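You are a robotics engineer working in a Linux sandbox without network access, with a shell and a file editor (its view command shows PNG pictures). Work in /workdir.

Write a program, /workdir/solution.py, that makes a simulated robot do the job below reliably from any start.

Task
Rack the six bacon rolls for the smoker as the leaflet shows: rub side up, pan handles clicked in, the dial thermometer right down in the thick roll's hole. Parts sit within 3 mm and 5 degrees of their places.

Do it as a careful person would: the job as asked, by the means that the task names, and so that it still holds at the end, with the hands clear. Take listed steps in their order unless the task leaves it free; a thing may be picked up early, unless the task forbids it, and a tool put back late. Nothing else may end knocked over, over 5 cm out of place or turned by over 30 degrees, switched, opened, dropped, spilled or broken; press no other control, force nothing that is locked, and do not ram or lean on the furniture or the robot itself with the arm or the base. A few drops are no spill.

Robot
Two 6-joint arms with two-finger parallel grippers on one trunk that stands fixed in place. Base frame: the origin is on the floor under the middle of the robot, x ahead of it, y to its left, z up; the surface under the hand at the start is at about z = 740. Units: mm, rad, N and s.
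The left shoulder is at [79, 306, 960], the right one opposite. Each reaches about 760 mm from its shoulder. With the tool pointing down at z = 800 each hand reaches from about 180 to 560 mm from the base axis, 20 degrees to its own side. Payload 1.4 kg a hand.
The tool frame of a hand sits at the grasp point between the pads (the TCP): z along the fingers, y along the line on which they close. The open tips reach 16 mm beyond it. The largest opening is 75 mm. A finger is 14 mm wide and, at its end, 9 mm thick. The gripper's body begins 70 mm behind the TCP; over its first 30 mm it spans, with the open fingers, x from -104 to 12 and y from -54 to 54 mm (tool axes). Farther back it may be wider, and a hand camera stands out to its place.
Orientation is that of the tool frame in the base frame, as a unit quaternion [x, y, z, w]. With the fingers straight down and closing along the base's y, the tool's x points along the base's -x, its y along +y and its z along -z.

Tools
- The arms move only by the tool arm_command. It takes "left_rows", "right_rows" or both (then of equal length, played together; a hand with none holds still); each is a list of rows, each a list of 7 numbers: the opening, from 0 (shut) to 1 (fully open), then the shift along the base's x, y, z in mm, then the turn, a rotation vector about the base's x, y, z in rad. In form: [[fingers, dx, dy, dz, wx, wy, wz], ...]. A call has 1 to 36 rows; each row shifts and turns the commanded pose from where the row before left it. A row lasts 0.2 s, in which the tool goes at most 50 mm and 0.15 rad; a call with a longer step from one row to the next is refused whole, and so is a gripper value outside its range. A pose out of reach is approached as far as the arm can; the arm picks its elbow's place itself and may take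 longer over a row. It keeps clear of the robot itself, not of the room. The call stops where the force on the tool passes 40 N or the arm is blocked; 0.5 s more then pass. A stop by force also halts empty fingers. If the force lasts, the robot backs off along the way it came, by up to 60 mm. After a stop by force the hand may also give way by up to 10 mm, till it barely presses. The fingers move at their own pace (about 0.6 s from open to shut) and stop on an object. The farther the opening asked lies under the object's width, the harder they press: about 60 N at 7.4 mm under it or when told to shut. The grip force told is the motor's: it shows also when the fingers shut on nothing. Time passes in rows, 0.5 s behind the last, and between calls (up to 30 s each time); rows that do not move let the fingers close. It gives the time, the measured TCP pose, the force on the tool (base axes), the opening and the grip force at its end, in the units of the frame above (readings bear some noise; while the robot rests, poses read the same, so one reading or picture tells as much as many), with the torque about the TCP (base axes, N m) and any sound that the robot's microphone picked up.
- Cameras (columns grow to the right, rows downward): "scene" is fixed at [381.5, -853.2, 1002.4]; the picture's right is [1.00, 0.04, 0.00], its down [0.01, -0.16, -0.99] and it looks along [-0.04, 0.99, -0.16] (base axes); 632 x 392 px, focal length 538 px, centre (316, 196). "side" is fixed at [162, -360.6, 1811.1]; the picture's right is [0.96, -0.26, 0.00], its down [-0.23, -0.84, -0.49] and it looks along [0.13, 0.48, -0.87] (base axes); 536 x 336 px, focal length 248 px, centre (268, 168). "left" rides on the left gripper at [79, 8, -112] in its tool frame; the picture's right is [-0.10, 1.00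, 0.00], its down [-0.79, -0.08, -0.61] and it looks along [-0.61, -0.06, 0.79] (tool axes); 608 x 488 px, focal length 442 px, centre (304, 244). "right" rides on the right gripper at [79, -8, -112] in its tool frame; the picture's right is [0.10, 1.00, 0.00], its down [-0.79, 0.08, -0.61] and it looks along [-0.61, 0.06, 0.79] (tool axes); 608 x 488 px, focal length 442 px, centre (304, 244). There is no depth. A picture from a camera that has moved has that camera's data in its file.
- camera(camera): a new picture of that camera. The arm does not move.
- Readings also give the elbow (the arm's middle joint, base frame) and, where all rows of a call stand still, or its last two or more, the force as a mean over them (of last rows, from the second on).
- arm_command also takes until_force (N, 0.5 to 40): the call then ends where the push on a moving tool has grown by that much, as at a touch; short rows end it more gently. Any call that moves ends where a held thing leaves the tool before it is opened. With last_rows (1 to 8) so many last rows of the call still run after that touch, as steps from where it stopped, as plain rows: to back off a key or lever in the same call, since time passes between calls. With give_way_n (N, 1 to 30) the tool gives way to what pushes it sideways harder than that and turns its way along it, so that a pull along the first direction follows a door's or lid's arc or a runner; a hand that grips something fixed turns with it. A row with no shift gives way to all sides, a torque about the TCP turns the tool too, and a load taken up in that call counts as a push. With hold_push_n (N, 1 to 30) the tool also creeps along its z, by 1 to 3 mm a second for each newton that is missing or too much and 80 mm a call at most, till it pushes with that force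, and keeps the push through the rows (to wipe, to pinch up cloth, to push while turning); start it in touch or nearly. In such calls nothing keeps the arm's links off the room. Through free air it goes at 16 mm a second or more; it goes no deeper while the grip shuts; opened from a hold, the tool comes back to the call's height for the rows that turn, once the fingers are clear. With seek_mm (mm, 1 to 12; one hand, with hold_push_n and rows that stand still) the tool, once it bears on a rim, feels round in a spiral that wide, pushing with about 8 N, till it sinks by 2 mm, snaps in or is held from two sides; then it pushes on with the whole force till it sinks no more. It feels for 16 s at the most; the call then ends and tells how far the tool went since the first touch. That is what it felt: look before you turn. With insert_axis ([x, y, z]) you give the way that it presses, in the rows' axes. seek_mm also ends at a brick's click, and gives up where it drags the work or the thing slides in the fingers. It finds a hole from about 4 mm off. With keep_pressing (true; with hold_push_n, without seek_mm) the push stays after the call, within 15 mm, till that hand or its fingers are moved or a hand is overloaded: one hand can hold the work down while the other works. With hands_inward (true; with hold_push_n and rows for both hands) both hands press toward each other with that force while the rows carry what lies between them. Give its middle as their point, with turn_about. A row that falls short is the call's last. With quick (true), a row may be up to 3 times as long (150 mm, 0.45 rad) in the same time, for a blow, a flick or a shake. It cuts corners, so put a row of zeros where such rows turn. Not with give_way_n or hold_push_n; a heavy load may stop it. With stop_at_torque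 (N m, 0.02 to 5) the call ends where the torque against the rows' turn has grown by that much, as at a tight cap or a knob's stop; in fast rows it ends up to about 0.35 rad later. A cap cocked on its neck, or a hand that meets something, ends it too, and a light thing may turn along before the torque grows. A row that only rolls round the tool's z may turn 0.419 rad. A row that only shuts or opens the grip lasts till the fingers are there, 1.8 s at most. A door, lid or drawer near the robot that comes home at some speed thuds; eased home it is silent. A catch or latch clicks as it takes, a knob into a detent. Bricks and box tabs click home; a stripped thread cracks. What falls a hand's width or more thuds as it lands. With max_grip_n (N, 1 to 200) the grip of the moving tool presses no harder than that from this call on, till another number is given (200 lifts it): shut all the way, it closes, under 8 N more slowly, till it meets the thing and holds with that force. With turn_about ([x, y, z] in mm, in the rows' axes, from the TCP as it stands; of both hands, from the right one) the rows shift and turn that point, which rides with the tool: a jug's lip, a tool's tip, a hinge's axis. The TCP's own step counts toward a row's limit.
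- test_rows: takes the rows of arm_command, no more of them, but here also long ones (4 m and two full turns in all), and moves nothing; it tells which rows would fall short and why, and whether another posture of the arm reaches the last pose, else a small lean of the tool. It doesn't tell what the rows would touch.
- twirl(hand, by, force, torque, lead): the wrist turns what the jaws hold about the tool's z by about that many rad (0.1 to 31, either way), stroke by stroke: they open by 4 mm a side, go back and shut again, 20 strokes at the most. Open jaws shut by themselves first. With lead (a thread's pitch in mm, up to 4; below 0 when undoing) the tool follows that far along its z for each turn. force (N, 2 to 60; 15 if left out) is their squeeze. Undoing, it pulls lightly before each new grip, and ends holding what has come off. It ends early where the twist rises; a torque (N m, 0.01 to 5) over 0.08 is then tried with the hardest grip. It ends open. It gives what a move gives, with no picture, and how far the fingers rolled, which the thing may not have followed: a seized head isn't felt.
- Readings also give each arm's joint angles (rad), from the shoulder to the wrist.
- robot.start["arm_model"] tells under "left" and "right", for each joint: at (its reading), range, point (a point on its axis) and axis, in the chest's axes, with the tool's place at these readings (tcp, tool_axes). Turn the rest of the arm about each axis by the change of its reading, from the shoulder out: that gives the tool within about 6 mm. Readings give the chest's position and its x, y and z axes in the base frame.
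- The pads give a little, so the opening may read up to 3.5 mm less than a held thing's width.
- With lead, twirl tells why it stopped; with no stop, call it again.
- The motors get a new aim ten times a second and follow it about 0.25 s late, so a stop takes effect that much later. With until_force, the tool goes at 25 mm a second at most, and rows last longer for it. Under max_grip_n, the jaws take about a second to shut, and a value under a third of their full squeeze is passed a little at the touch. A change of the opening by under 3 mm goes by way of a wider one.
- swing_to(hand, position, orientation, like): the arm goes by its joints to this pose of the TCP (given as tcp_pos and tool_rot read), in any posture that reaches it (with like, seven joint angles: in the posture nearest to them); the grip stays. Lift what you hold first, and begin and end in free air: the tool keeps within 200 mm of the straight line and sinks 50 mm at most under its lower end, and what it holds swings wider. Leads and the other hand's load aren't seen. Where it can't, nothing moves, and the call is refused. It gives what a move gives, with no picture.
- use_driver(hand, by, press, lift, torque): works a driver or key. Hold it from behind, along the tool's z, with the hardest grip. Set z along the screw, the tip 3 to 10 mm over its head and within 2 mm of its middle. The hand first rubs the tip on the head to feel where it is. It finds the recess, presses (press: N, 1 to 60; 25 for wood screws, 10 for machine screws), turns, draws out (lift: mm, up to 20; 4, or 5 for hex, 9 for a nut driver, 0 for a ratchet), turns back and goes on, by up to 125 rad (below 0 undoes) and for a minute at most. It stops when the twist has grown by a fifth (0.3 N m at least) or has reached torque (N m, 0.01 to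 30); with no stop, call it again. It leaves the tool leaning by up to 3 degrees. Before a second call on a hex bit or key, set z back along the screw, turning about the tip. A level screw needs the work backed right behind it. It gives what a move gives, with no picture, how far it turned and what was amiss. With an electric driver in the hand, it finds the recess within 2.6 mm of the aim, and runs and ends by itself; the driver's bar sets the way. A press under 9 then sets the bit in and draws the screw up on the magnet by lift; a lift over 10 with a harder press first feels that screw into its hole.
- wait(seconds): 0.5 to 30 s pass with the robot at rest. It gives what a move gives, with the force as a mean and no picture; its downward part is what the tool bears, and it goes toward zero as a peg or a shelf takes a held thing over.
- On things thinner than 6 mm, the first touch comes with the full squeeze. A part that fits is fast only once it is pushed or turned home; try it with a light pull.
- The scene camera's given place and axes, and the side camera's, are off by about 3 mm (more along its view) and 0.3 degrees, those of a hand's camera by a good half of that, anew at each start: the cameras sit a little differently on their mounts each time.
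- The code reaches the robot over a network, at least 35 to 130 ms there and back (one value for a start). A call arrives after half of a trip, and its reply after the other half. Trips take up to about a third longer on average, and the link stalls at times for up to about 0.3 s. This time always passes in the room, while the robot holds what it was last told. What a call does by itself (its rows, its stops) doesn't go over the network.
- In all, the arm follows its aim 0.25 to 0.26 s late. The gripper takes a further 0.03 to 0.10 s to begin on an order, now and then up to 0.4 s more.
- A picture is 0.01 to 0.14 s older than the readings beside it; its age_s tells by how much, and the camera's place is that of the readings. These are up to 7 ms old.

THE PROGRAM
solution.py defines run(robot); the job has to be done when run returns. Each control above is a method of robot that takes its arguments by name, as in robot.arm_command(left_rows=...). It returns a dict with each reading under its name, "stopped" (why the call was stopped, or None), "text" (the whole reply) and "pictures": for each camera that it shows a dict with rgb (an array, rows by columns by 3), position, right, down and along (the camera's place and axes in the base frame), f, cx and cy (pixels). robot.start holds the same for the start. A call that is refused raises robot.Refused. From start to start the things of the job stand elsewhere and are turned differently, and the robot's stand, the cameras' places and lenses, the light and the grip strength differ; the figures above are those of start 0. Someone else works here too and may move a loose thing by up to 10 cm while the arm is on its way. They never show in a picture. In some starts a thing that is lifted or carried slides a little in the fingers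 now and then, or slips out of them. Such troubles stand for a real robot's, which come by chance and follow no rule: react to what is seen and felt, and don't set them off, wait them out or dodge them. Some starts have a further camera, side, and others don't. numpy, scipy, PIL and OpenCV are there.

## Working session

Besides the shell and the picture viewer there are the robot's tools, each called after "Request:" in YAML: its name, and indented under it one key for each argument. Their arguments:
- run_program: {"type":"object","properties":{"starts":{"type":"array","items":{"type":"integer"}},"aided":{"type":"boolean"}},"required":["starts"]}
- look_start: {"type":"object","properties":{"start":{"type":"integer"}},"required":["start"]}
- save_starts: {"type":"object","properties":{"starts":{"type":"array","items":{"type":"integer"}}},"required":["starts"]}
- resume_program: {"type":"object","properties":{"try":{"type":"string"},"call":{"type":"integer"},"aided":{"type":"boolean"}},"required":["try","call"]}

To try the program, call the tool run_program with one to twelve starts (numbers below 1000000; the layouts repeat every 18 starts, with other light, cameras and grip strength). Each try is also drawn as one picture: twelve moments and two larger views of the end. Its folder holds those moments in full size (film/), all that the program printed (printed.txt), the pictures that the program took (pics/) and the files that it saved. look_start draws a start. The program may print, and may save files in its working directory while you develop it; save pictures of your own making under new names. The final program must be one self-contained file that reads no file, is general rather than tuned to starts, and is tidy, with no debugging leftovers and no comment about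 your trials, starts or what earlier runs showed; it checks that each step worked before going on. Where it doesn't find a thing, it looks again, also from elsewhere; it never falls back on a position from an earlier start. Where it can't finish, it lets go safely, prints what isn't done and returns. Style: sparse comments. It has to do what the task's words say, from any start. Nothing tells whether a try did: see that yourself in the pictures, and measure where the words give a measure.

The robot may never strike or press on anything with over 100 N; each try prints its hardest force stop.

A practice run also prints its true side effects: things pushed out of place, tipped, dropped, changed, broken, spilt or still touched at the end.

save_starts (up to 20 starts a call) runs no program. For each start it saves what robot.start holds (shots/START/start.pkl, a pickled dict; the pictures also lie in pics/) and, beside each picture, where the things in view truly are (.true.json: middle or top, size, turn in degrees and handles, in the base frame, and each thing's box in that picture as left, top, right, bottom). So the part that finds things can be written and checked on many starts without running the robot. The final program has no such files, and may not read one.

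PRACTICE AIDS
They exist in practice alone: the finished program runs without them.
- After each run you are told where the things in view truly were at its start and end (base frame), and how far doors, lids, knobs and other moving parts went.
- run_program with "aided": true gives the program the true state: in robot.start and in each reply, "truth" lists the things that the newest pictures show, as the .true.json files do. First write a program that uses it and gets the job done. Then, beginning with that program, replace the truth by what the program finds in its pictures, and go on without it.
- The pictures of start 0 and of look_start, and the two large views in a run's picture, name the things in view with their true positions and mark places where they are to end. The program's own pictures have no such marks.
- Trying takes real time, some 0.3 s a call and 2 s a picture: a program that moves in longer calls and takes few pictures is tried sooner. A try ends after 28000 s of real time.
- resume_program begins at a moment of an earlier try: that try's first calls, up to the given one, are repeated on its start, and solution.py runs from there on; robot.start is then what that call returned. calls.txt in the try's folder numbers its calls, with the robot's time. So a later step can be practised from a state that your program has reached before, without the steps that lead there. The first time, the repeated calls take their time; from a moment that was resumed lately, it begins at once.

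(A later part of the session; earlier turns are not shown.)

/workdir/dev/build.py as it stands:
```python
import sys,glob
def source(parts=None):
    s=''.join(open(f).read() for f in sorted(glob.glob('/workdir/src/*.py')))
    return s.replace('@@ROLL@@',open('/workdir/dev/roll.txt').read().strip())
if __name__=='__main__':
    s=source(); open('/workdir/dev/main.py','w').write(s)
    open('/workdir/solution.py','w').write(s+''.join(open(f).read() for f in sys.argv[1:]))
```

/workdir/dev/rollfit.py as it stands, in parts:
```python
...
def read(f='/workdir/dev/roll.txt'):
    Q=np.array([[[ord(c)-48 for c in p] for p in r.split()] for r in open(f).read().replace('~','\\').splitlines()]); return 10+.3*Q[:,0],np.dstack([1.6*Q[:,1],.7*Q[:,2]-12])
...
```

```bash
cd /workdir && ls && wc -l src/*.py && python dev/build.py dev/tail.py && python -c "import ast;ast.parse(open('solution.py').read())" && wc solution.py && cat dev/tail.py
```

```text
dev
pics
runs
shots
solution.py
src
start0
tmp
  208 src/a_base.py
  277 src/b_shapes.py
  342 src/c_vision.py
  366 src/d_world.py
  140 src/e_plan.py
  230 src/f_hands.py
  430 src/g_job.py
 1993 total
  2112  12603 104758 solution.py


# ================================================================ development only
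import pickle, time, traceback
np.set_printoptions(precision=1, suppress=True, linewidth=200)
NAMES = {'pan': 'blue drip pan', 'rack': 'wire cradle rack', 'slim roll': 'slim bacon roll', 'thick roll': 'thick bacon roll', 'thermometer': 'dial meat thermometer', 'handle': 'red pan handle', 'rack board': 'rack board', 'meat board': 'white meat board'}
MID = {'pan': 15, 'rack': 13.5, 'thermometer': -40.5, 'handle': -31, 'rack board': 18, 'meat board': 40}
LOG = dict(calls=[], sees=[]); MATCHES = []
def note(*a): print(*a, file=open('notes.txt', 'a'))
def snapshot(w):
    return dict(error={h: e.copy() for h, e in w.error.items()}, P=w.P.astype('f4'), joints=dict(w.joints), fences=list(w.fences), things=[(t.shape.name, t.pose.copy(), t.holder, t.lost) for t in w.things], extra=[(t.bias, t.eye, t.width) for t in w.things])
def short(t, w): return f"{t.shape.name.replace(' roll','').replace(' board','B').replace('mometer','')}{w.all(t.shape).index(t) if t.shape.count > 1 else ''}"
class Tap:
    def __init__(s, robot): s.r = robot; s.n = 0; s.start = robot.start; s.Refused = robot.Refused; s.truth = None
    def __getattr__(s, name):
        def call(**kw):
            r = getattr(s.r, name)(**kw); s.n += 1
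            if name == 'camera': s.truth = r.get('truth'); s.data = r['pictures'][kw['camera']]
            else:
                LOG['calls'].append((s.n, name, kw, {k: v for k, v in r.items() if k not in ('pictures', 'truth')}))
                ex = [l for l in r['text'].split('\n') if not l.startswith(('left_', 'right_', 'chest', 'time', 'left joints', 'right joints', 'stops so far'))]
                h = 'left' if 'left_rows' in kw else 'right'
                if ex: note(f'   #{s.n}', ' | '.join(ex)[:260], 'F', r[h + '_ft_force'])
            return r
        return call
_match = match
def match(picture, shape, guess, *a):
    m = _match(picture, shape, guess, *a); MATCHES.append((shape.name, guess, m and (m.pose, m.quality, m.share))); return m
_see = Hands.see
def see(self, hand, *wanted, **k):
    w = self.world; pre = snapshot(w); MATCHES.clear(); t0 = time.process_time(); seen = _see(self, hand, *wanted, **k); tap = self.robot
    LOG['sees'].append(dict(n=tap.n, hand=hand, mount=self.mount[hand], pre=pre, post=snapshot(w), width=self.width(hand), truth=tap.truth, matches=list(MATCHES), wanted=[[s.name for s in ss] for ss in wanted], data={k: v for k, v in tap.data.items() if k != 'rgb'}))
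    out = []; pan = w.all(PAN); tp = [t for t in tap.truth or [] if t['name'] == NAMES['pan']]
    if tp: tap.pan = shift(*tp[0]['centre'][:2], TABLE) @ rz(np.radians(tp[0]['yaw'] + 90))
    for t, ok in seen.items():
        M = inv(w.camera(hand)) @ w.where(t); ms = [m[2] for m in MATCHES if m[0] == t.shape.name and m[2] and norm(m[2][0][:3, 3] - M[:3, 3]) < 30]
        s = short(t, w) + ('' if ok else '!!') + (f' {max(m[1] for m in ms):.2f}/{ms[-1][2]:.1f}' + '*' * min(len(ms) - 1, 2) if ms else '')
        tr = [u for u in tap.truth or [] if u['name'] == NAMES[t.shape.name]]
        if tr and pan and 'pan' in tap.__dict__ and t.shape is not PAN:
            G = tap.pan @ inv(pan[0].pose)
            if G[0, 0] < 0: G = tap.pan @ rz(np.pi) @ inv(pan[0].pose)
            W = G @ w.where(t) @ shift(z=MID.get(t.shape.name, 0)); u = min(tr, key=lambda u: norm(u['centre'] - W[:3, 3])); e = W[:3, 3] - u['centre']
            per = 180 if t.shape.name in ('rack', 'handle') else 360
            ey = 0 if t.shape is THERMOMETER else (np.degrees(np.arctan2(W[1, 0], W[0, 0])) - u['yaw'] - 90 + per / 2) % per - per / 2
            et = np.degrees(np.arccos(min(W[2, 2], 1))) - u['tilt']
            if abs(e).max() > 1.3 or abs(ey) > 1.5 or abs(et) > 2.5 or t.holder: s += f' ({e[0]:.1f},{e[1]:.1f},{e[2]:.1f};{ey:.0f},{et:.0f})'
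        out.append(s)
    note(f' #{tap.n} {hand[0]} {time.process_time() - t0:.1f}s', ', '.join(out)); return seen
Hands.see = see
def vd(M): v = untwist(M); return np.r_[v[:3], np.degrees(v[3:])]
def traced(name, say):
    f = getattr(Job, name)
    def g(self, *a, **k):
        note(name.upper(), say(self, *a, **k)); return f(self, *a, **k)
    setattr(Job, name, g)
traced('work_on', lambda s, slot, *a: slot.name)
traced('locate', lambda s, t: short(t, s.world))
traced('inspect', lambda s, step: step[0].name)
traced('back_off', lambda s: '')
traced('pick', lambda s, t, h, g, w: f'{short(t, s.world)} {h} w={w:.0f} at {t.pose[:3, 3]} z={(t.pose @ g)[:3, 2].round(2).tolist()} y={(t.pose @ g)[:3, 1].round(2).tolist()}')
traced('put', lambda s, t, p, *a: f'{short(t, s.world)} w={s.width(t.holder)} final={p.final} at {p.pose()[:3, 3]} z={(p.pose() @ inv(s.world.in_tool(t)))[:3, 2].round(2).tolist()} intool {s.world.in_tool(t)[:3, 3]}')
_put = Job.put
def put(self, t, p, *a):
    self.robot.cur = (t, p, self)
    try: return _put(self, t, p, *a)
    finally: self.robot.cur = None; note('  => off', vd(inv(p.pose()) @ self.world.where(t)))
Job.put = put
_move = Hands.move
def move(self, hand, tool, *a, **k):
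    r = _move(self, hand, tool, *a, **k); cur = self.robot.__dict__.get('cur')
    if cur and cur[0].holder: note(f'     m#{self.robot.n}', vd(inv(cur[1].pose()) @ self.world.where(cur[0])), 'F', self.reply[hand + '_ft_force'])
    return r
Hands.move = move
_run = run
def Mishap_init(s, *a): note('MISHAP', *a); Exception.__init__(s, *a)
Mishap.__init__ = Mishap_init
def run(robot):
    try: _run(Tap(robot))
    except Exception: print(traceback.format_exc())
    pickle.dump(LOG, open('log.pkl', 'wb'))
```

```bash
cd /workdir && cat src/g_job.py
```

```text
# ---------------------------------------------------------------- picking and placing

class Worker(Hands):
    def locate(self, thing):
        """Looks at a thing from other sides, and searches for it if it is not there."""
        before, last = [], thing.pose
        for _ in range(2):
            if thing.lost or self.look_at(thing, before):
                break
        else:
            thing.lost = True
        if thing.lost:
            self.search(last[:3, 3], kin(thing.shape))

    def approach(self, hand, goal, *things):
        """Travels to goal() and makes sure that the things which it rests on are still there."""
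        first = goal()
        self.travel(hand, first)
        seen = self.see(hand)
        found = any(seen.get(thing) for thing in things)
        if not found:
            self.locate(things[0])
        far, angle = gap(first, goal())
        if any(t.lost for t in self.world.things) and not self.world.held(hand):
            raise Mishap("something has moved")
        if far > 20 or angle > .2:
            raise Mishap(f"the {things[0].shape.name} has moved")
        if not found:
            self.travel(hand, goal())
            self.see(hand)

    def watch(self, hand, thing):
        if self.see(hand).get(thing) is False:
            thing.lost = True
            raise Mishap(f"the {thing.shape.name} is gone")

    def way_in(self, thing, hand, tool, width):
        """The opening, and the direction in the tool frame, that leave the fingers most room."""
        world, openings = self.world, open_for(width, np.array([14, 11, 8]))
        clear = world.clearance(apply(tool, [hand_points(hand, o) for o in openings]), thing)
        opening = openings[np.minimum(clear, 3).round().argmax()]
        ways = ry(np.radians([0, 12, -12, 24, -24]))[:, :3, 2]
        tools = tool @ pose(p=np.linspace(-10 * ways, -RUN_UP * ways, 7))
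        clear = world.clearance(apply(tools.reshape(-1, 4, 4), hand_points(hand, opening)))
        room = np.minimum(clear, 8).reshape(7, -1).sum(0) - 4 * abs(ways[:, 0])
        q = world.joints_for(hand, tools[-1])
        fair = (joint_room(q) > min(joint_room(q[0]), .1) - .02) & allowed(hand, q)
        return opening, ways[np.where(fair, room, -np.inf).argmax()]

    def pick(self, thing, hand, grasp, width):
        world, shape = self.world, thing.shape
        opening, way = self.way_in(thing, hand, thing.pose @ grasp, width)
        self.fingers[hand] = opening / FULL_OPENING
        self.last_goal = hand, thing.pose @ grasp
        self.approach(hand, lambda: thing.pose @ grasp @ pose(p=-RUN_UP * way), thing)
        for distance in (25, 0):
            self.settle(hand, thing.pose @ grasp @ pose(p=-distance * way), 2)
            self.watch(hand, thing)
        self.settle(hand, thing.pose @ grasp, 1.2)
        self.set_fingers(hand, 0, max_grip_n=shape.squeeze)
        if abs(self.width(hand) + 1.5 - width) > 3 + width / 6:
            self.set_fingers(hand, opening)
            thing.lost = True
            raise Mishap(f"missed the {shape.name}")
        up = thing.pose[:3, 2] if shape.plugs and thing.pose[2, 2] > .9 else np.array(UP)
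        world.hand_over(thing, hand)
        thing.width = self.width(hand)
        if self.move(hand, pose(p=lift(shape) * up) @ world.tool(hand), pace=6):
            raise Mishap(f"the {shape.name} is caught")
        A = adjoint(inv(world.in_tool(thing)))
        world.loosen(thing, A @ CLOSING @ A.T)
        self.see(hand)

    def tool_over(self, thing, place, height):
        return place.pose(height) @ inv(self.world.in_tool(thing))

    def off(self, thing, place):
        """How far the thing's feet are beside their place, and how far above it."""
        miss = apply(inv(place.anchor.pose) @ self.world.where(thing), place.feet(thing.shape))
        miss -= apply(place.offset, place.feet(thing.shape))
        return norm(miss[:, :2]).max(), miss[:, 2].mean()

    def line_up(self, thing, place, height, tolerance):
        for _ in range(3):
            feet = apply(self.world.in_tool(thing), place.feet(thing.shape))
            self.settle(thing.holder, self.tool_over(thing, place, height), .8 * tolerance, feet)
            self.watch(thing.holder, place.anchor)
            aside, above = self.off(thing, place)
            if aside < tolerance and abs(above - height) < 2.5:
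                return

    def lower(self, thing, place, height):
        """Goes down without correcting for what stops it. Gives the height that it got to."""
        self.move(thing.holder, self.tool_over(thing, place, height), pace=3, touching=True)
        return self.off(thing, place)[1]

    def lay(self, thing, place):
        """Brings a thing to just over its place, so that it drags nothing; True if it is there."""
        self.line_up(thing, place, thing.shape.depth + 4 if thing.shape is RACK else 9, 2.5)
        self.line_up(thing, place, 2, 1.2 if place.final else 2.5)
        return self.off(thing, place)[1] < 6

    def plug(self, thing, place):
        """Pushes a thing's pins right down into their holes; True if that worked."""
        depth = thing.shape.depth + place.deeper
        for _ in range(3):
            self.line_up(thing, place, depth + 4, 1)
            self.sounds.clear()
            if self.lower(thing, place, depth - 8) < depth - 3.5:
                for push in (-5, -9, -13):
                    down = push + 2.5 < self.lower(thing, place, push) < 1.5
                    if self.clicked() if thing.shape is HANDLE else down:
                        return True
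            self.move(thing.holder, self.tool_over(thing, place, depth + 8), pace=4)
            self.world.loosen(thing, self.world.slack(thing, 1))
            self.see(thing.holder)
        return False

    def clicked(self):
        return self.sounds[-1:] == ["snap"]

    def put(self, thing, place, *landmarks):
        world, shape, hand = self.world, thing.shape, thing.holder
        world.loosen(thing, world.slack(thing, .15))
        self.last_goal = hand, self.tool_over(thing, place, 0)
        self.approach(hand, lambda: self.tool_over(thing, place, shape.depth + place.deeper + 30),
                      place.anchor, *landmarks)
        if not (self.plug if shape.plugs and place.offset[2, 2] > .9 else self.lay)(thing, place):
            raise Mishap(f"the {shape.name} does not go down")
        self.let_go(hand)
        if place.final and not shape.plugs:
            world.rests(thing, place.anchor, place.offset[2, 3])

    def let_go(self, hand):
        thing, tool = self.world.held(hand), self.world.tool(hand)
        self.world.hand_over(thing, None)
        self.set_fingers(hand, max(self.width(hand) + 9, 36))
        self.move(hand, tool @ shift(z=-60), pace=8)
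        self.world.loosen(thing, self.world.slack(thing, .7))
        thing.lost = thing.shape in ROLLS and thing.pose[2, 2] < .95
        if not self.see(hand).get(thing):
            self.locate(thing)

    def back_off(self):
        if self.last_goal:
            self.world.sore[self.last_goal[0]].append(self.last_goal[1])
        self.last_goal = None
        for hand in SIDE.keys() - self.parked:
            tool = self.world.tool(hand)
            if tool[2, 3] < TABLE + 150:
                with suppress(Mishap):
                    away = shift(z=40) @ tool if self.world.held(hand) else tool @ shift(z=-50)
                    self.move(hand, away, pace=8)


# ---------------------------------------------------------------- the job

@dataclass(eq=False)
class Slot:
    name: str
    shape: Shape
    offset: np.ndarray          # in the pan, or for the thermometer in the thick roll
    on: "Slot" = None


ROW = 60.4
FAR_RACK = Slot("far rack", RACK, shift(ROW, 0, PAN_FLOOR))
NEAR_RACK = Slot("near rack", RACK, shift(-ROW, 0, PAN_FLOOR))
THICK_ROLL = Slot("thick roll", THICK, shift(-ROW, 0, 41), NEAR_RACK)
STEPS = [[FAR_RACK, NEAR_RACK],
         [Slot("far right roll", SLIM, shift(ROW, -78, 36), FAR_RACK),
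          Slot("far middle roll", SLIM, shift(ROW, 0, 36), FAR_RACK),
          Slot("far left roll", SLIM, shift(ROW, 78, 36), FAR_RACK),
          Slot("near right roll", SLIM, shift(-ROW, -78, 36), NEAR_RACK),
          Slot("near left roll", SLIM, shift(-ROW, 78, 36), NEAR_RACK)],
         [THICK_ROLL],
         [Slot("thermometer", THERMOMETER, shift(z=HOLE_TOP + 81 - THERMOMETER.depth), THICK_ROLL)],
         [Slot("left handle", HANDLE, shift(0, 139, 8 + GRIP)),
          Slot("right handle", HANDLE, shift(0, -139, 8 + GRIP))]]
SLOTS = sum(STEPS, [])


class Job(Worker):
    def __init__(self, robot):
        super().__init__(robot)
        self.done, self.tries = {}, Counter()

    @property
    def pan(self):
        return self.world.all(PAN)[0]

    def survey(self):
        world = self.world
        for hand in SIDE:
            self.park(hand)
        self.search(np.array([420, 0]), [PAN])
        self.face_pan()
        # The table begins before the pan, and the leaflet leans back behind it.
        world.edge = self.pan.pose[0, 3] - 215
        world.fences.append((np.array([[100, 0, 150, 100, 380, 150, 0]], float),
                             shift(*self.pan.pose[:2, 3], TABLE) @ shift(200) @ ry(.45)))
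        for hand, wanted in (("left", (ROLLS, [THERMOMETER], [MEAT_BOARD])),
                             ("right", ([RACK], [HANDLE], [RACK_BOARD]))):
            before, matched = [], 0
            while matched < 2 and len(before) < 8:
                matched += bool(self.look_at(self.pan, before, [PAN], hands=[hand]))
            self.search(self.pan.pose[:2, 3] + (0, 330 * SIDE[hand]), *wanted)

    def face_pan(self):
        if self.pan.pose[0, 0] < 0:
            self.world.reframe(self.pan, rz(np.pi))

    def find_lost(self):
        """Searches for what has been moved. What was in the pan has gone along with it."""
        world, pan = self.world, self.pan
        if pan.lost or any(t.lost for t in self.done.values()):
            old = pan.pose
            self.locate(pan)
            self.face_pan()
            if gap(old, pan.pose)[0] > 8:
                for thing in self.done.values():
                    if thing.lost or self.miss(thing, self.slot_of(thing)) > 2:
                        world.reset(thing, pan.pose @ inv(old) @ thing.pose, world.slack(thing, 3))
        for thing in world.things:
            if thing.lost:
                self.locate(thing)
        self.face_pan()

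    def slot_of(self, thing):
        return next(slot for slot in self.done if self.done[slot] is thing)

    def targets(self, slot, final=True):
        if slot.shape is THERMOMETER:
            roll, = self.world.all(THICK)
            return [Place(roll, slot.offset @ M, final) for M in rz(degrees(0, 345, 15))]
        offset = slot.offset
        if slot.on in self.done:
            # A roll goes halfway between its place in the pan and its place on the rack.
            rack = inv(self.pan.pose) @ self.done[slot.on].pose
            cradle = rack @ (0, offset[1, 3] * np.sign(rack[1, 1]), 0, 1)
            offset = shift(*np.clip(cradle - offset[:, 3], -4, 4)[:2] / 2) @ offset
        return [Place(self.pan, offset @ M, final) for M in HEADINGS[:1 + slot.shape.two_way]]

    def in_the_way(self, slot):
        """The loose things that reach into a slot, the farthest from it first."""
        M = self.targets(slot)[0].pose()
        points = apply(M, slot.shape.hull)
        things = [t for t in self.movable() if t not in self.done.values()
                  and box_distance(apply(inv(t.pose), points), t.shape.boxes).min() < 0]
        return sorted(things, key=lambda t: -gap(t.pose, M)[0])

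    def fits(self, thing, slot):
        return thing.shape is slot.shape and all(t is thing for t in self.in_the_way(slot))

    def movable(self):
        return [t for t in self.world.things
                if t.shape.grasps is not None and not (t.holder or t.lost)]

    def rider(self, thing):
        """The topmost thing that lies on this one, if there is any."""
        reach = (*abs(thing.shape.hull).max(0)[:2] + 5, 140)
        above = [t for t in self.movable() if t.pose[2, 3] > thing.pose[2, 3] + 15
                 and all(abs((inv(thing.pose) @ t.pose)[:3, 3]) < reach)]
        return not thing.shape.plugs and max(above, key=lambda t: t.pose[2, 3], default=None)

    def spare_places(self, thing, slot):
        """Where a thing can be set down, to be taken anew or by the other hand."""
        world, shape = self.world, thing.shape
        places = [place for other in SLOTS if shape.two_way and other is not slot
                  and other not in self.done and self.fits(thing, other)
                  for place in self.targets(other, final=False)]
        for board in world.all(RACK_BOARD if shape.two_way else MEAT_BOARD):
            if shape is HANDLE:
                other, = (t.pose[:3, 3] for t in world.all(HANDLE) if t is not thing)
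                places += [Place(board, M)
                           for M in chain(pose(p=HANDLE_BLOCKS + (0, 0, GRIP - 22)), QUARTERS[1::2])
                           if norm(other - (board.pose @ M)[:3, 3]) > 60]
            elif shape is THERMOMETER:
                spins = rz(degrees(0, 330, 30))
                places += [Place(board, shift(*BLOCK[:2], 99) @ M, deeper=30) for M in spins]
                places += free_places(world, thing, board, ry(np.pi / 2) @ spins, cost=STEP_COST)
            else:
                places += free_places(world, thing, board)
        return places

    def righting_places(self, thing):
        """Places at which a roll is more upright; from a small tilt it rolls back by itself."""
        stances = np.vstack([rx(degrees(-75, 75, 15)), ry(np.radians([90, -90]))])
        places = [place for board in self.world.all(MEAT_BOARD)
                  for place in free_places(self.world, thing, board, stances, drop=6)]
        for place in places:
            place.cost = 60 * max(np.arccos(place.offset[2, 2]) - .45, 0)
        return places

    def plan(self, thing, slot, choose):
        """The next move towards a slot, or with None to anywhere out of the way."""
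        world = self.world
        if thing.shape in ROLLS and world.where(thing)[2, 2] < .7:
            return self.relay(thing, self.righting_places(thing), (), choose)
        if slot is None or not self.fits(thing, slot):
            return self.relay(thing, self.spare_places(thing, slot), (), choose)
        choice = choose(Plan(world, thing, self.targets(slot)))
        if choice[0] > 2 * STEP_COST:
            return self.relay(thing, self.targets(slot), self.spare_places(thing, slot), choose)
        return choice

    def relay(self, thing, goals, stops, choose):
        """Plans with ever smaller margins till there is a way."""
        for leeway in range(3):
            choice = choose(Plan(self.world, thing, goals, stops, leeway))
            if choice[0] < np.inf:
                break
        return choice

    def miss(self, thing, slot):
        """How far a thing is off a slot, as a share of what is allowed."""
        places, M = self.targets(slot), self.world.where(thing)
        if slot.shape.plugs:
            aside, above = min(self.off(thing, place) for place in places)
            return max(aside / 7, abs(above) / 3.5)
        far, angle = gap(np.array([place.pose() for place in places]), M)
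        return np.maximum(far / 3, angle / np.radians(5)).min()

    def in_place(self, thing, slot, limit):
        """Whether a thing sits well enough; in doubt, it is looked at from other sides."""
        limit, before = min(limit + .05 * self.tries[slot], 1.15), []
        while self.miss(thing, slot) > limit and len(before) < 2:
            if self.look_at(thing, before) is None:
                break
        return self.miss(thing, slot) < limit

    def take_one(self, things, slot):
        """Picks up the thing that is the easiest to bring to the slot."""
        if len(things) > 1:
            things.sort(key=lambda t: Plan(self.world, t, self.targets(slot)).pick()[0])
        for thing in things:
            cost, *how = self.plan(thing, slot, Plan.pick)
            if cost < np.inf:
                self.done = {s: t for s, t in self.done.items() if t is not thing}
                return self.pick(thing, *how)
        self.tries[slot] += 3
        self.locate(things[0])
        raise Mishap(f"found no way to take the {things[0].shape.name}")

    def set_down(self, thing, slot):
        cost, place = self.plan(thing, slot, Plan.put)
        if cost == np.inf:
            cost, place = self.plan(thing, None, Plan.put)
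        if cost == np.inf:
            raise Stuck(f"found no place for the {thing.shape.name}")
        landmarks = [t for t in self.world.things
                     if t is not thing and not t.lost and place.anchor.shape is not THICK
                     and (t in self.done.values()) == (place.anchor is self.pan)]
        self.put(thing, place, *landmarks)
        if place.final:
            if not self.in_place(thing, slot, .7) or thing.shape is HANDLE and not self.clicked():
                raise Mishap("it does not sit right")
            self.done[slot] = thing
            if slot.on:
                self.check(slot.on, .95)

    def check(self, slot, limit):
        if not self.in_place(self.done[slot], slot, limit):
            print(f"{slot.name}: it is out of place")
            del self.done[slot]

    def work_on(self, slot):
        world = self.world
        self.find_lost()
        if not any(t.holder for t in world.things):
            loose = [t for t in world.all(slot.shape) if t not in self.done.values()]
            in_pan = [t for t in loose if abs((inv(self.pan.pose) @ t.pose)[:2, 3]).max() < 160]
            things = self.in_the_way(slot)[:1] or in_pan or loose
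            self.take_one([t for t in things if not self.rider(t)] or [self.rider(things[0])], slot)
        self.set_down(next(t for t in world.things if t.holder), slot)

    def inspect(self, step):
        """Looks over the work so far from both sides, and reopens the slots that are not right."""
        before = []
        for thing in self.done.values():
            self.world.loosen(thing, self.world.slack(thing, .4))
        for hand in SIDE:
            self.look_at(self.pan, before, hands=[hand])
        self.find_lost()
        for slot in list(self.done):
            self.check(slot, .75 if slot in step else .95)

    def finish(self):
        for step in STEPS:
            slots, checked = SLOTS[:SLOTS.index(step[-1]) + 1], False
            while (slot := next((s for s in slots if s not in self.done), None)) or not checked:
                if self.tries[slot] >= 14:
                    raise Stuck("too many tries")
                try:
                    if slot:
                        self.work_on(slot)
                    else:
                        self.inspect(step)
                    checked = not slot
                except Mishap as mishap:
                    print(f"{slot.name if slot else 'check'}: {mishap}")
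                    self.back_off()
                self.tries[slot] += 1

    def leave(self):
        """Sets down whatever is held, and takes the hands away."""
        for hand in SIDE:
            with suppress(Mishap, Stuck):
                if self.world.held(hand):
                    self.set_down(self.world.held(hand), None)
            with suppress(Mishap, Stuck):
                if self.world.held(hand):
                    self.command(hand, np.tile((0, 0, -8, 0, 0, 0), (36, 1)), until_force=12)
                    self.let_go(hand)
        self.back_off()
        for hand in SIDE:
            with suppress(Mishap):
                self.park(hand)


def run(robot):
    job = Job(robot)
    try:
        job.survey()
        job.finish()
    except (Stuck, Mishap) as why:
        print(f"Stopped: {why}. Not done:", ", ".join(s.name for s in SLOTS if s not in job.done))
    job.leave()
```

Request:
run_program:
  starts: [100,101,102,103,104,105]
  aided: true

```text
start 100: the program ran to its end; ended at 460 s after 287 calls; force stops 0; side effects: none; picture: runs/032_start100/film.png
truly, at the start (base frame, mm): blue drip pan middle [365.0, 42.0, 755.0], turned -90.0 degrees; wire cradle rack middle [272.0, -282.0, 763.0], turned -87.0 degrees; wire cradle rack middle [410.0, -275.0, 763.0], turned -87.0 degrees; slim bacon roll middle [272.0, 446.0, 768.0], turned -91.0 degrees; slim bacon roll middle [266.0, 365.0, 768.0], turned -96.0 degrees; slim bacon roll middle [264.0, 283.0, 768.0], turned -92.0 degrees; slim bacon roll middle [397.0, 274.0, 768.0], turned -95.0 degrees; slim bacon roll middle [404.0, 353.0, 768.0], turned -90.0 degrees; thick bacon roll middle [441.0, 513.0, 763.0], turned -107.0 degrees; dial meat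 thermometer middle [497.0, 261.0, 798.0], turned -93.0 degrees; red pan handle middle [502.0, -196.0, 795.0], turned 3.0 degrees; red pan handle middle [509.0, -346.0, 795.0], turned 3.0 degrees; rack board middle [370.0, -277.0, 758.0], turned -87.0 degrees; white meat board middle [367.0, 358.0, 780.0], turned -93.0 degrees
truly, at the end (base frame, mm): blue drip pan middle [365.0, 42.0, 755.0], turned -90.0 degrees; wire cradle rack middle [304.0, 42.0, 757.0], turned -90.0 degrees; wire cradle rack middle [424.0, 43.0, 757.0], turned -90.0 degrees; slim bacon roll middle [425.0, -36.0, 776.0], turned -90.0 degrees; slim bacon roll middle [424.0, 121.0, 776.0], turned -90.0 degrees; slim bacon roll middle [304.0, -36.0, 776.0], turned -90.0 degrees; slim bacon roll middle [304.0, 120.0, 776.0], turned -90.0 degrees; slim bacon roll middle [425.0, 43.0, 776.0], turned -90.0 degrees; thick bacon roll middle [304.0, 42.0, 781.0], turned -90.0 degrees; dial meat thermometer middle [305.0, 40.0, 810.0], turned -110.0 degrees; red pan handle middle [365.0, 181.0, 789.0], turned 90.0 degrees; red pan handle middle [365.0, -97.0, 789.0], turned -90.0 degrees; white meat board middle [367.0, 358.0, 780.0], turned -93.0 degrees; rack board middle [370.0, -277.0, 758.0], turned -87.0 degrees
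truly, parts that move: brown takeout box front wall turns from 90 (shut) to 0 (open) degrees: 0 at the start, 0 to 0 on the way, 0 at the end; brown takeout box right front ear turns from 90 (shut) to 0 (open) degrees: -0 at the start, -0 to -0 on the way, -0 at the end; brown takeout box right outer wall turns from 90 (shut) to 0 (open) degrees: 0 at the start, 0 to 0 on the way, 0 at the end

start 101: the program ran to its end; ended at 590 s after 357 calls; force stops 0; side effects: none; picture: runs/032_start101/film.png
truly, at the start (base frame, mm): blue drip pan middle [515.0, 42.0, 755.0], turned -90.0 degrees; wire cradle rack middle [413.0, -287.0, 763.0], turned -89.0 degrees; wire cradle rack middle [550.0, -285.0, 763.0], turned -89.0 degrees; slim bacon roll middle [391.0, 451.0, 768.0], turned -63.0 degrees; slim bacon roll middle [425.0, 338.0, 768.0], turned -91.0 degrees; slim bacon roll middle [431.0, 256.0, 768.0], turned -87.0 degrees; slim bacon roll middle [565.0, 262.0, 768.0], turned -90.0 degrees; slim bacon roll middle [564.0, 341.0, 768.0], turned -85.0 degrees; thick bacon roll middle [582.0, 487.0, 770.0], turned -3.0 degrees; dial meat thermometer middle [665.0, 258.0, 798.0], turned -88.0 degrees; red pan handle middle [645.0, -208.0, 795.0], turned 1.0 degrees; red pan handle middle [648.0, -358.0, 795.0], turned 1.0 degrees; smoker lid middle [111.0, 849.0, 872.0], turned to -0.0 degrees (shut 0.0, open 102.0); rack board middle [510.0, -285.0, 758.0], turned -89.0 degrees; smoker grate middle [110.0, 850.0, 730.0], turned 0.0 degrees
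truly, at the end (base frame, mm): blue drip pan middle [515.0, 42.0, 755.0], turned -90.0 degrees; wire cradle rack middle [454.0, 42.0, 757.0], turned -90.0 degrees; wire cradle rack middle [574.0, 42.0, 757.0], turned -90.0 degrees; slim bacon roll middle [455.0, 122.0, 776.0], turned -90.0 degrees; slim bacon roll middle [575.0, 120.0, 776.0], turned -90.0 degrees; slim bacon roll middle [573.0, 42.0, 776.0], turned -90.0 degrees; slim bacon roll middle [454.0, -36.0, 776.0], turned -90.0 degrees; slim bacon roll middle [574.0, -35.0, 776.0], turned -90.0 degrees; thick bacon roll middle [453.0, 42.0, 781.0], turned -89.0 degrees; dial meat thermometer middle [453.0, 43.0, 810.0], turned -35.0 degrees; red pan handle middle [515.0, -97.0, 789.0], turned -90.0 degrees; red pan handle middle [515.0, 181.0, 789.0], turned 90.0 degrees; white meat board middle [527.0, 342.0, 780.0], turned -88.0 degrees; rack board middle [510.0, -285.0, 758.0], turned -89.0 degrees
truly, parts that move: smoker lid turns from 0 (shut) to 102 (open) degrees: -0 at the start, -0 to -0 on the way, -0 at the end
near rack: out of reach
near left roll: the slim roll slipped out
near left roll: the slim roll slipped out

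start 102: the program ran to its end; ended at 585 s after 329 calls; force stops 0; side effects: none; picture: runs/032_start102/film.png
truly, at the start (base frame, mm): blue drip pan middle [415.0, -8.0, 755.0], turned -90.0 degrees; wire cradle rack middle [334.0, -313.0, 763.0], turned -90.0 degrees; wire cradle rack middle [472.0, -312.0, 763.0], turned -90.0 degrees; slim bacon roll middle [347.0, 488.0, 760.0], turned -12.0 degrees; slim bacon roll middle [321.0, 313.0, 768.0], turned -91.0 degrees; slim bacon roll middle [327.0, 231.0, 768.0], turned -87.0 degrees; slim bacon roll middle [461.0, 236.0, 768.0], turned -90.0 degrees; slim bacon roll middle [460.0, 315.0, 768.0], turned -85.0 degrees; thick bacon roll middle [527.0, 493.0, 767.0], turned 83.0 degrees; dial meat thermometer middle [561.0, 232.0, 798.0], turned -88.0 degrees; red pan handle middle [568.0, -237.0, 795.0], turned 0.0 degrees; red pan handle middle [568.0, -387.0, 795.0], turned 0.0 degrees; rack board middle [432.0, -312.0, 758.0], turned -90.0 degrees; white meat board middle [423.0, 317.0, 780.0], turned -88.0 degrees
truly, at the end (base frame, mm): blue drip pan middle [415.0, -8.0, 755.0], turned -90.0 degrees; wire cradle rack middle [475.0, -9.0, 757.0], turned 90.0 degrees; wire cradle rack middle [354.0, -8.0, 757.0], turned -90.0 degrees; slim bacon roll middle [476.0, -86.0, 776.0], turned -90.0 degrees; slim bacon roll middle [355.0, 72.0, 776.0], turned -90.0 degrees; slim bacon roll middle [355.0, -86.0, 776.0], turned -90.0 degrees; slim bacon roll middle [475.0, -8.0, 776.0], turned -90.0 degrees; slim bacon roll middle [474.0, 69.0, 776.0], turned -90.0 degrees; thick bacon roll middle [354.0, -8.0, 781.0], turned -90.0 degrees; dial meat thermometer middle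 [353.0, -9.0, 810.0], turned -72.0 degrees; red pan handle middle [415.0, -147.0, 789.0], turned -90.0 degrees; red pan handle middle [415.0, 131.0, 789.0], turned 90.0 degrees; rack board middle [432.0, -312.0, 758.0], turned -90.0 degrees; white meat board middle [423.0, 317.0, 780.0], turned -88.0 degrees
truly, parts that move: smoker lid turns from 0 (shut) to 102 (open) degrees: -0 at the start, -0 to -0 on the way, -0 at the end; smoker chimney cap turns from 0 (shut) to 100 (open) degrees: 100 at the start, 100 to 100 on the way, 100 at the end

start 103: the program ran to its end; ended at 559 s after 308 calls; force stops 0; side effects: none; picture: runs/032_start103/film.png
truly, at the start (base frame, mm): blue drip pan middle [415.0, -58.0, 755.0], turned -90.0 degrees; wire cradle rack middle [323.0, -377.0, 763.0], turned -89.0 degrees; wire cradle rack middle [461.0, -375.0, 763.0], turned -89.0 degrees; slim bacon roll middle [345.0, 360.0, 768.0], turned -34.0 degrees; slim bacon roll middle [322.0, 266.0, 768.0], turned -94.0 degrees; slim bacon roll middle [324.0, 184.0, 768.0], turned -90.0 degrees; slim bacon roll middle [458.0, 183.0, 768.0], turned -93.0 degrees; slim bacon roll middle [461.0, 262.0, 768.0], turned -88.0 degrees; thick bacon roll middle [488.0, 369.0, 773.0], turned -101.0 degrees; dial meat thermometer middle [558.0, 174.0, 798.0], turned -91.0 degrees; red pan handle middle [556.0, -299.0, 795.0], turned 1.0 degrees; red pan handle middle [558.0, -449.0, 795.0], turned 1.0 degrees; white meat board middle [424.0, 265.0, 780.0], turned -91.0 degrees; rack board middle [421.0, -376.0, 758.0], turned -89.0 degrees
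truly, at the end (base frame, mm): blue drip pan middle [415.0, -58.0, 755.0], turned -90.0 degrees; wire cradle rack middle [476.0, -57.0, 757.0], turned -91.0 degrees; wire cradle rack middle [354.0, -58.0, 757.0], turned -90.0 degrees; slim bacon roll middle [476.0, -57.0, 776.0], turned -90.0 degrees; slim bacon roll middle [355.0, -135.0, 776.0], turned -90.0 degrees; slim bacon roll middle [475.0, -135.0, 776.0], turned -90.0 degrees; slim bacon roll middle [354.0, 21.0, 776.0], turned -90.0 degrees; slim bacon roll middle [477.0, 21.0, 776.0], turned -90.0 degrees; thick bacon roll middle [355.0, -58.0, 781.0], turned -90.0 degrees; dial meat thermometer middle [356.0, -57.0, 810.0], turned -75.0 degrees; red pan handle middle [415.0, -197.0, 789.0], turned -90.0 degrees; red pan handle middle [415.0, 81.0, 789.0], turned 90.0 degrees; rack board middle [421.0, -376.0, 758.0], turned -89.0 degrees; white meat board middle [424.0, 265.0, 780.0], turned -91.0 degrees; smoker lid middle [11.0, 749.0, 872.0], turned to -0.0 degrees (shut 0.0, open 102.0)
truly, parts that move: smoker lid turns from 0 (shut) to 102 (open) degrees: -0 at the start, -0 to -0 on the way, -0 at the end; smoker chimney cap turns from 0 (shut) to 100 (open) degrees: 100 at the start, 100 to 100 on the way, 100 at the end
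near rack: the rack slipped out

start 104: the program ran to its end; ended at 703 s after 358 calls; force stops 0; side effects: none; picture: runs/032_start104/film.png
truly, at the start (base frame, mm): blue drip pan middle [465.0, 42.0, 755.0], turned -90.0 degrees; wire cradle rack middle [372.0, -270.0, 763.0], turned -89.0 degrees; wire cradle rack middle [510.0, -266.0, 763.0], turned -89.0 degrees; slim bacon roll middle [341.0, 449.0, 768.0], turned 79.0 degrees; slim bacon roll middle [368.0, 363.0, 768.0], turned -95.0 degrees; slim bacon roll middle [368.0, 281.0, 768.0], turned -91.0 degrees; slim bacon roll middle [502.0, 276.0, 768.0], turned -94.0 degrees; slim bacon roll middle [507.0, 355.0, 768.0], turned -89.0 degrees; thick bacon roll middle [540.0, 522.0, 767.0], turned -57.0 degrees; dial meat thermometer middle [602.0, 265.0, 798.0], turned -92.0 degrees; red pan handle middle [604.0, -189.0, 795.0], turned 1.0 degrees; red pan handle middle [608.0, -339.0, 795.0], turned 1.0 degrees; rack board middle [470.0, -267.0, 758.0], turned -89.0 degrees; white meat board middle [470.0, 359.0, 780.0], turned -92.0 degrees
truly, at the end (base frame, mm): blue drip pan middle [465.0, 42.0, 755.0], turned -90.0 degrees; wire cradle rack middle [405.0, 43.0, 757.0], turned -90.0 degrees; wire cradle rack middle [525.0, 43.0, 757.0], turned -90.0 degrees; slim bacon roll middle [405.0, 121.0, 776.0], turned -90.0 degrees; slim bacon roll middle [405.0, -36.0, 776.0], turned -90.0 degrees; slim bacon roll middle [525.0, -35.0, 776.0], turned -90.0 degrees; slim bacon roll middle [526.0, 42.0, 776.0], turned -90.0 degrees; slim bacon roll middle [526.0, 121.0, 776.0], turned -90.0 degrees; thick bacon roll middle [404.0, 42.0, 781.0], turned -91.0 degrees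; dial meat thermometer middle [405.0, 43.0, 810.0], turned -77.0 degrees; red pan handle middle [465.0, -97.0, 789.0], turned 90.0 degrees; red pan handle middle [465.0, 181.0, 789.0], turned 90.0 degrees; white meat board middle [467.0, 363.0, 780.0], turned -91.0 degrees; rack board middle [470.0, -267.0, 758.0], turned -89.0 degrees
truly, parts that move: smoker lid turns from 0 (shut) to 102 (open) degrees: -0 at the start, -0 to -0 on the way, -0 at the end; smoker chimney cap turns from 0 (shut) to 100 (open) degrees: 100 at the start, 100 to 100 on the way, 100 at the end
thermometer: missed the thermometer

start 105: the program ran to its end; ended at 468 s after 98 calls; force stops 0; side effects: none; picture: runs/032_start105/film.png
truly, at the start (base frame, mm): blue drip pan middle [415.0, -8.0, 755.0], turned -90.0 degrees; wire cradle rack middle [320.0, -324.0, 763.0], turned -91.0 degrees; wire cradle rack middle [458.0, -328.0, 763.0], turned -91.0 degrees; slim bacon roll middle [361.0, 416.0, 768.0], turned 19.0 degrees; slim bacon roll middle [316.0, 317.0, 768.0], turned -98.0 degrees; slim bacon roll middle [312.0, 235.0, 768.0], turned -94.0 degrees; slim bacon roll middle [446.0, 224.0, 768.0], turned -97.0 degrees; slim bacon roll middle [454.0, 302.0, 768.0], turned -92.0 degrees; thick bacon roll middle [502.0, 415.0, 773.0], turned 132.0 degrees; dial meat thermometer middle [552.0, 178.0, 765.0], turned 86.0 degrees; red pan handle middle [556.0, -255.0, 795.0], turned -1.0 degrees; red pan handle middle [552.0, -405.0, 795.0], turned -1.0 degrees; rack board middle [418.0, -327.0, 758.0], turned -91.0 degrees; white meat board middle [418.0, 308.0, 780.0], turned -95.0 degrees
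truly, at the end (base frame, mm): blue drip pan middle [415.0, -8.0, 755.0], turned -90.0 degrees; wire cradle rack middle [320.0, -324.0, 763.0], turned -91.0 degrees; wire cradle rack middle [458.0, -328.0, 763.0], turned -91.0 degrees; slim bacon roll middle [361.0, 416.0, 768.0], turned 19.0 degrees; slim bacon roll middle [316.0, 317.0, 768.0], turned -98.0 degrees; slim bacon roll middle [312.0, 235.0, 768.0], turned -94.0 degrees; slim bacon roll middle [446.0, 224.0, 768.0], turned -97.0 degrees; slim bacon roll middle [454.0, 302.0, 768.0], turned -92.0 degrees; thick bacon roll middle [502.0, 415.0, 773.0], turned 132.0 degrees; dial meat thermometer middle [552.0, 178.0, 765.0], turned 86.0 degrees; red pan handle middle [556.0, -255.0, 795.0], turned -1.0 degrees; red pan handle middle [552.0, -405.0, 795.0], turned -1.0 degrees; rack board middle [418.0, -327.0, 758.0], turned -91.0 degrees; white meat board middle [418.0, 308.0, 780.0], turned -95.0 degrees
truly, parts that move: smoker lid turns from 0 (shut) to 102 (open) degrees: -0 at the start, -0 to -0 on the way, -0 at the end; smoker chimney cap turns from 0 (shut) to 100 (open) degrees: 100 at the start, 100 to 100 on the way, 100 at the end
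Stopped: not found: thermometer. Not done: far rack, near rack, far right roll, far middle roll, far left roll, near right roll, near left roll, thick roll, thermometer, left handle, right handle
```

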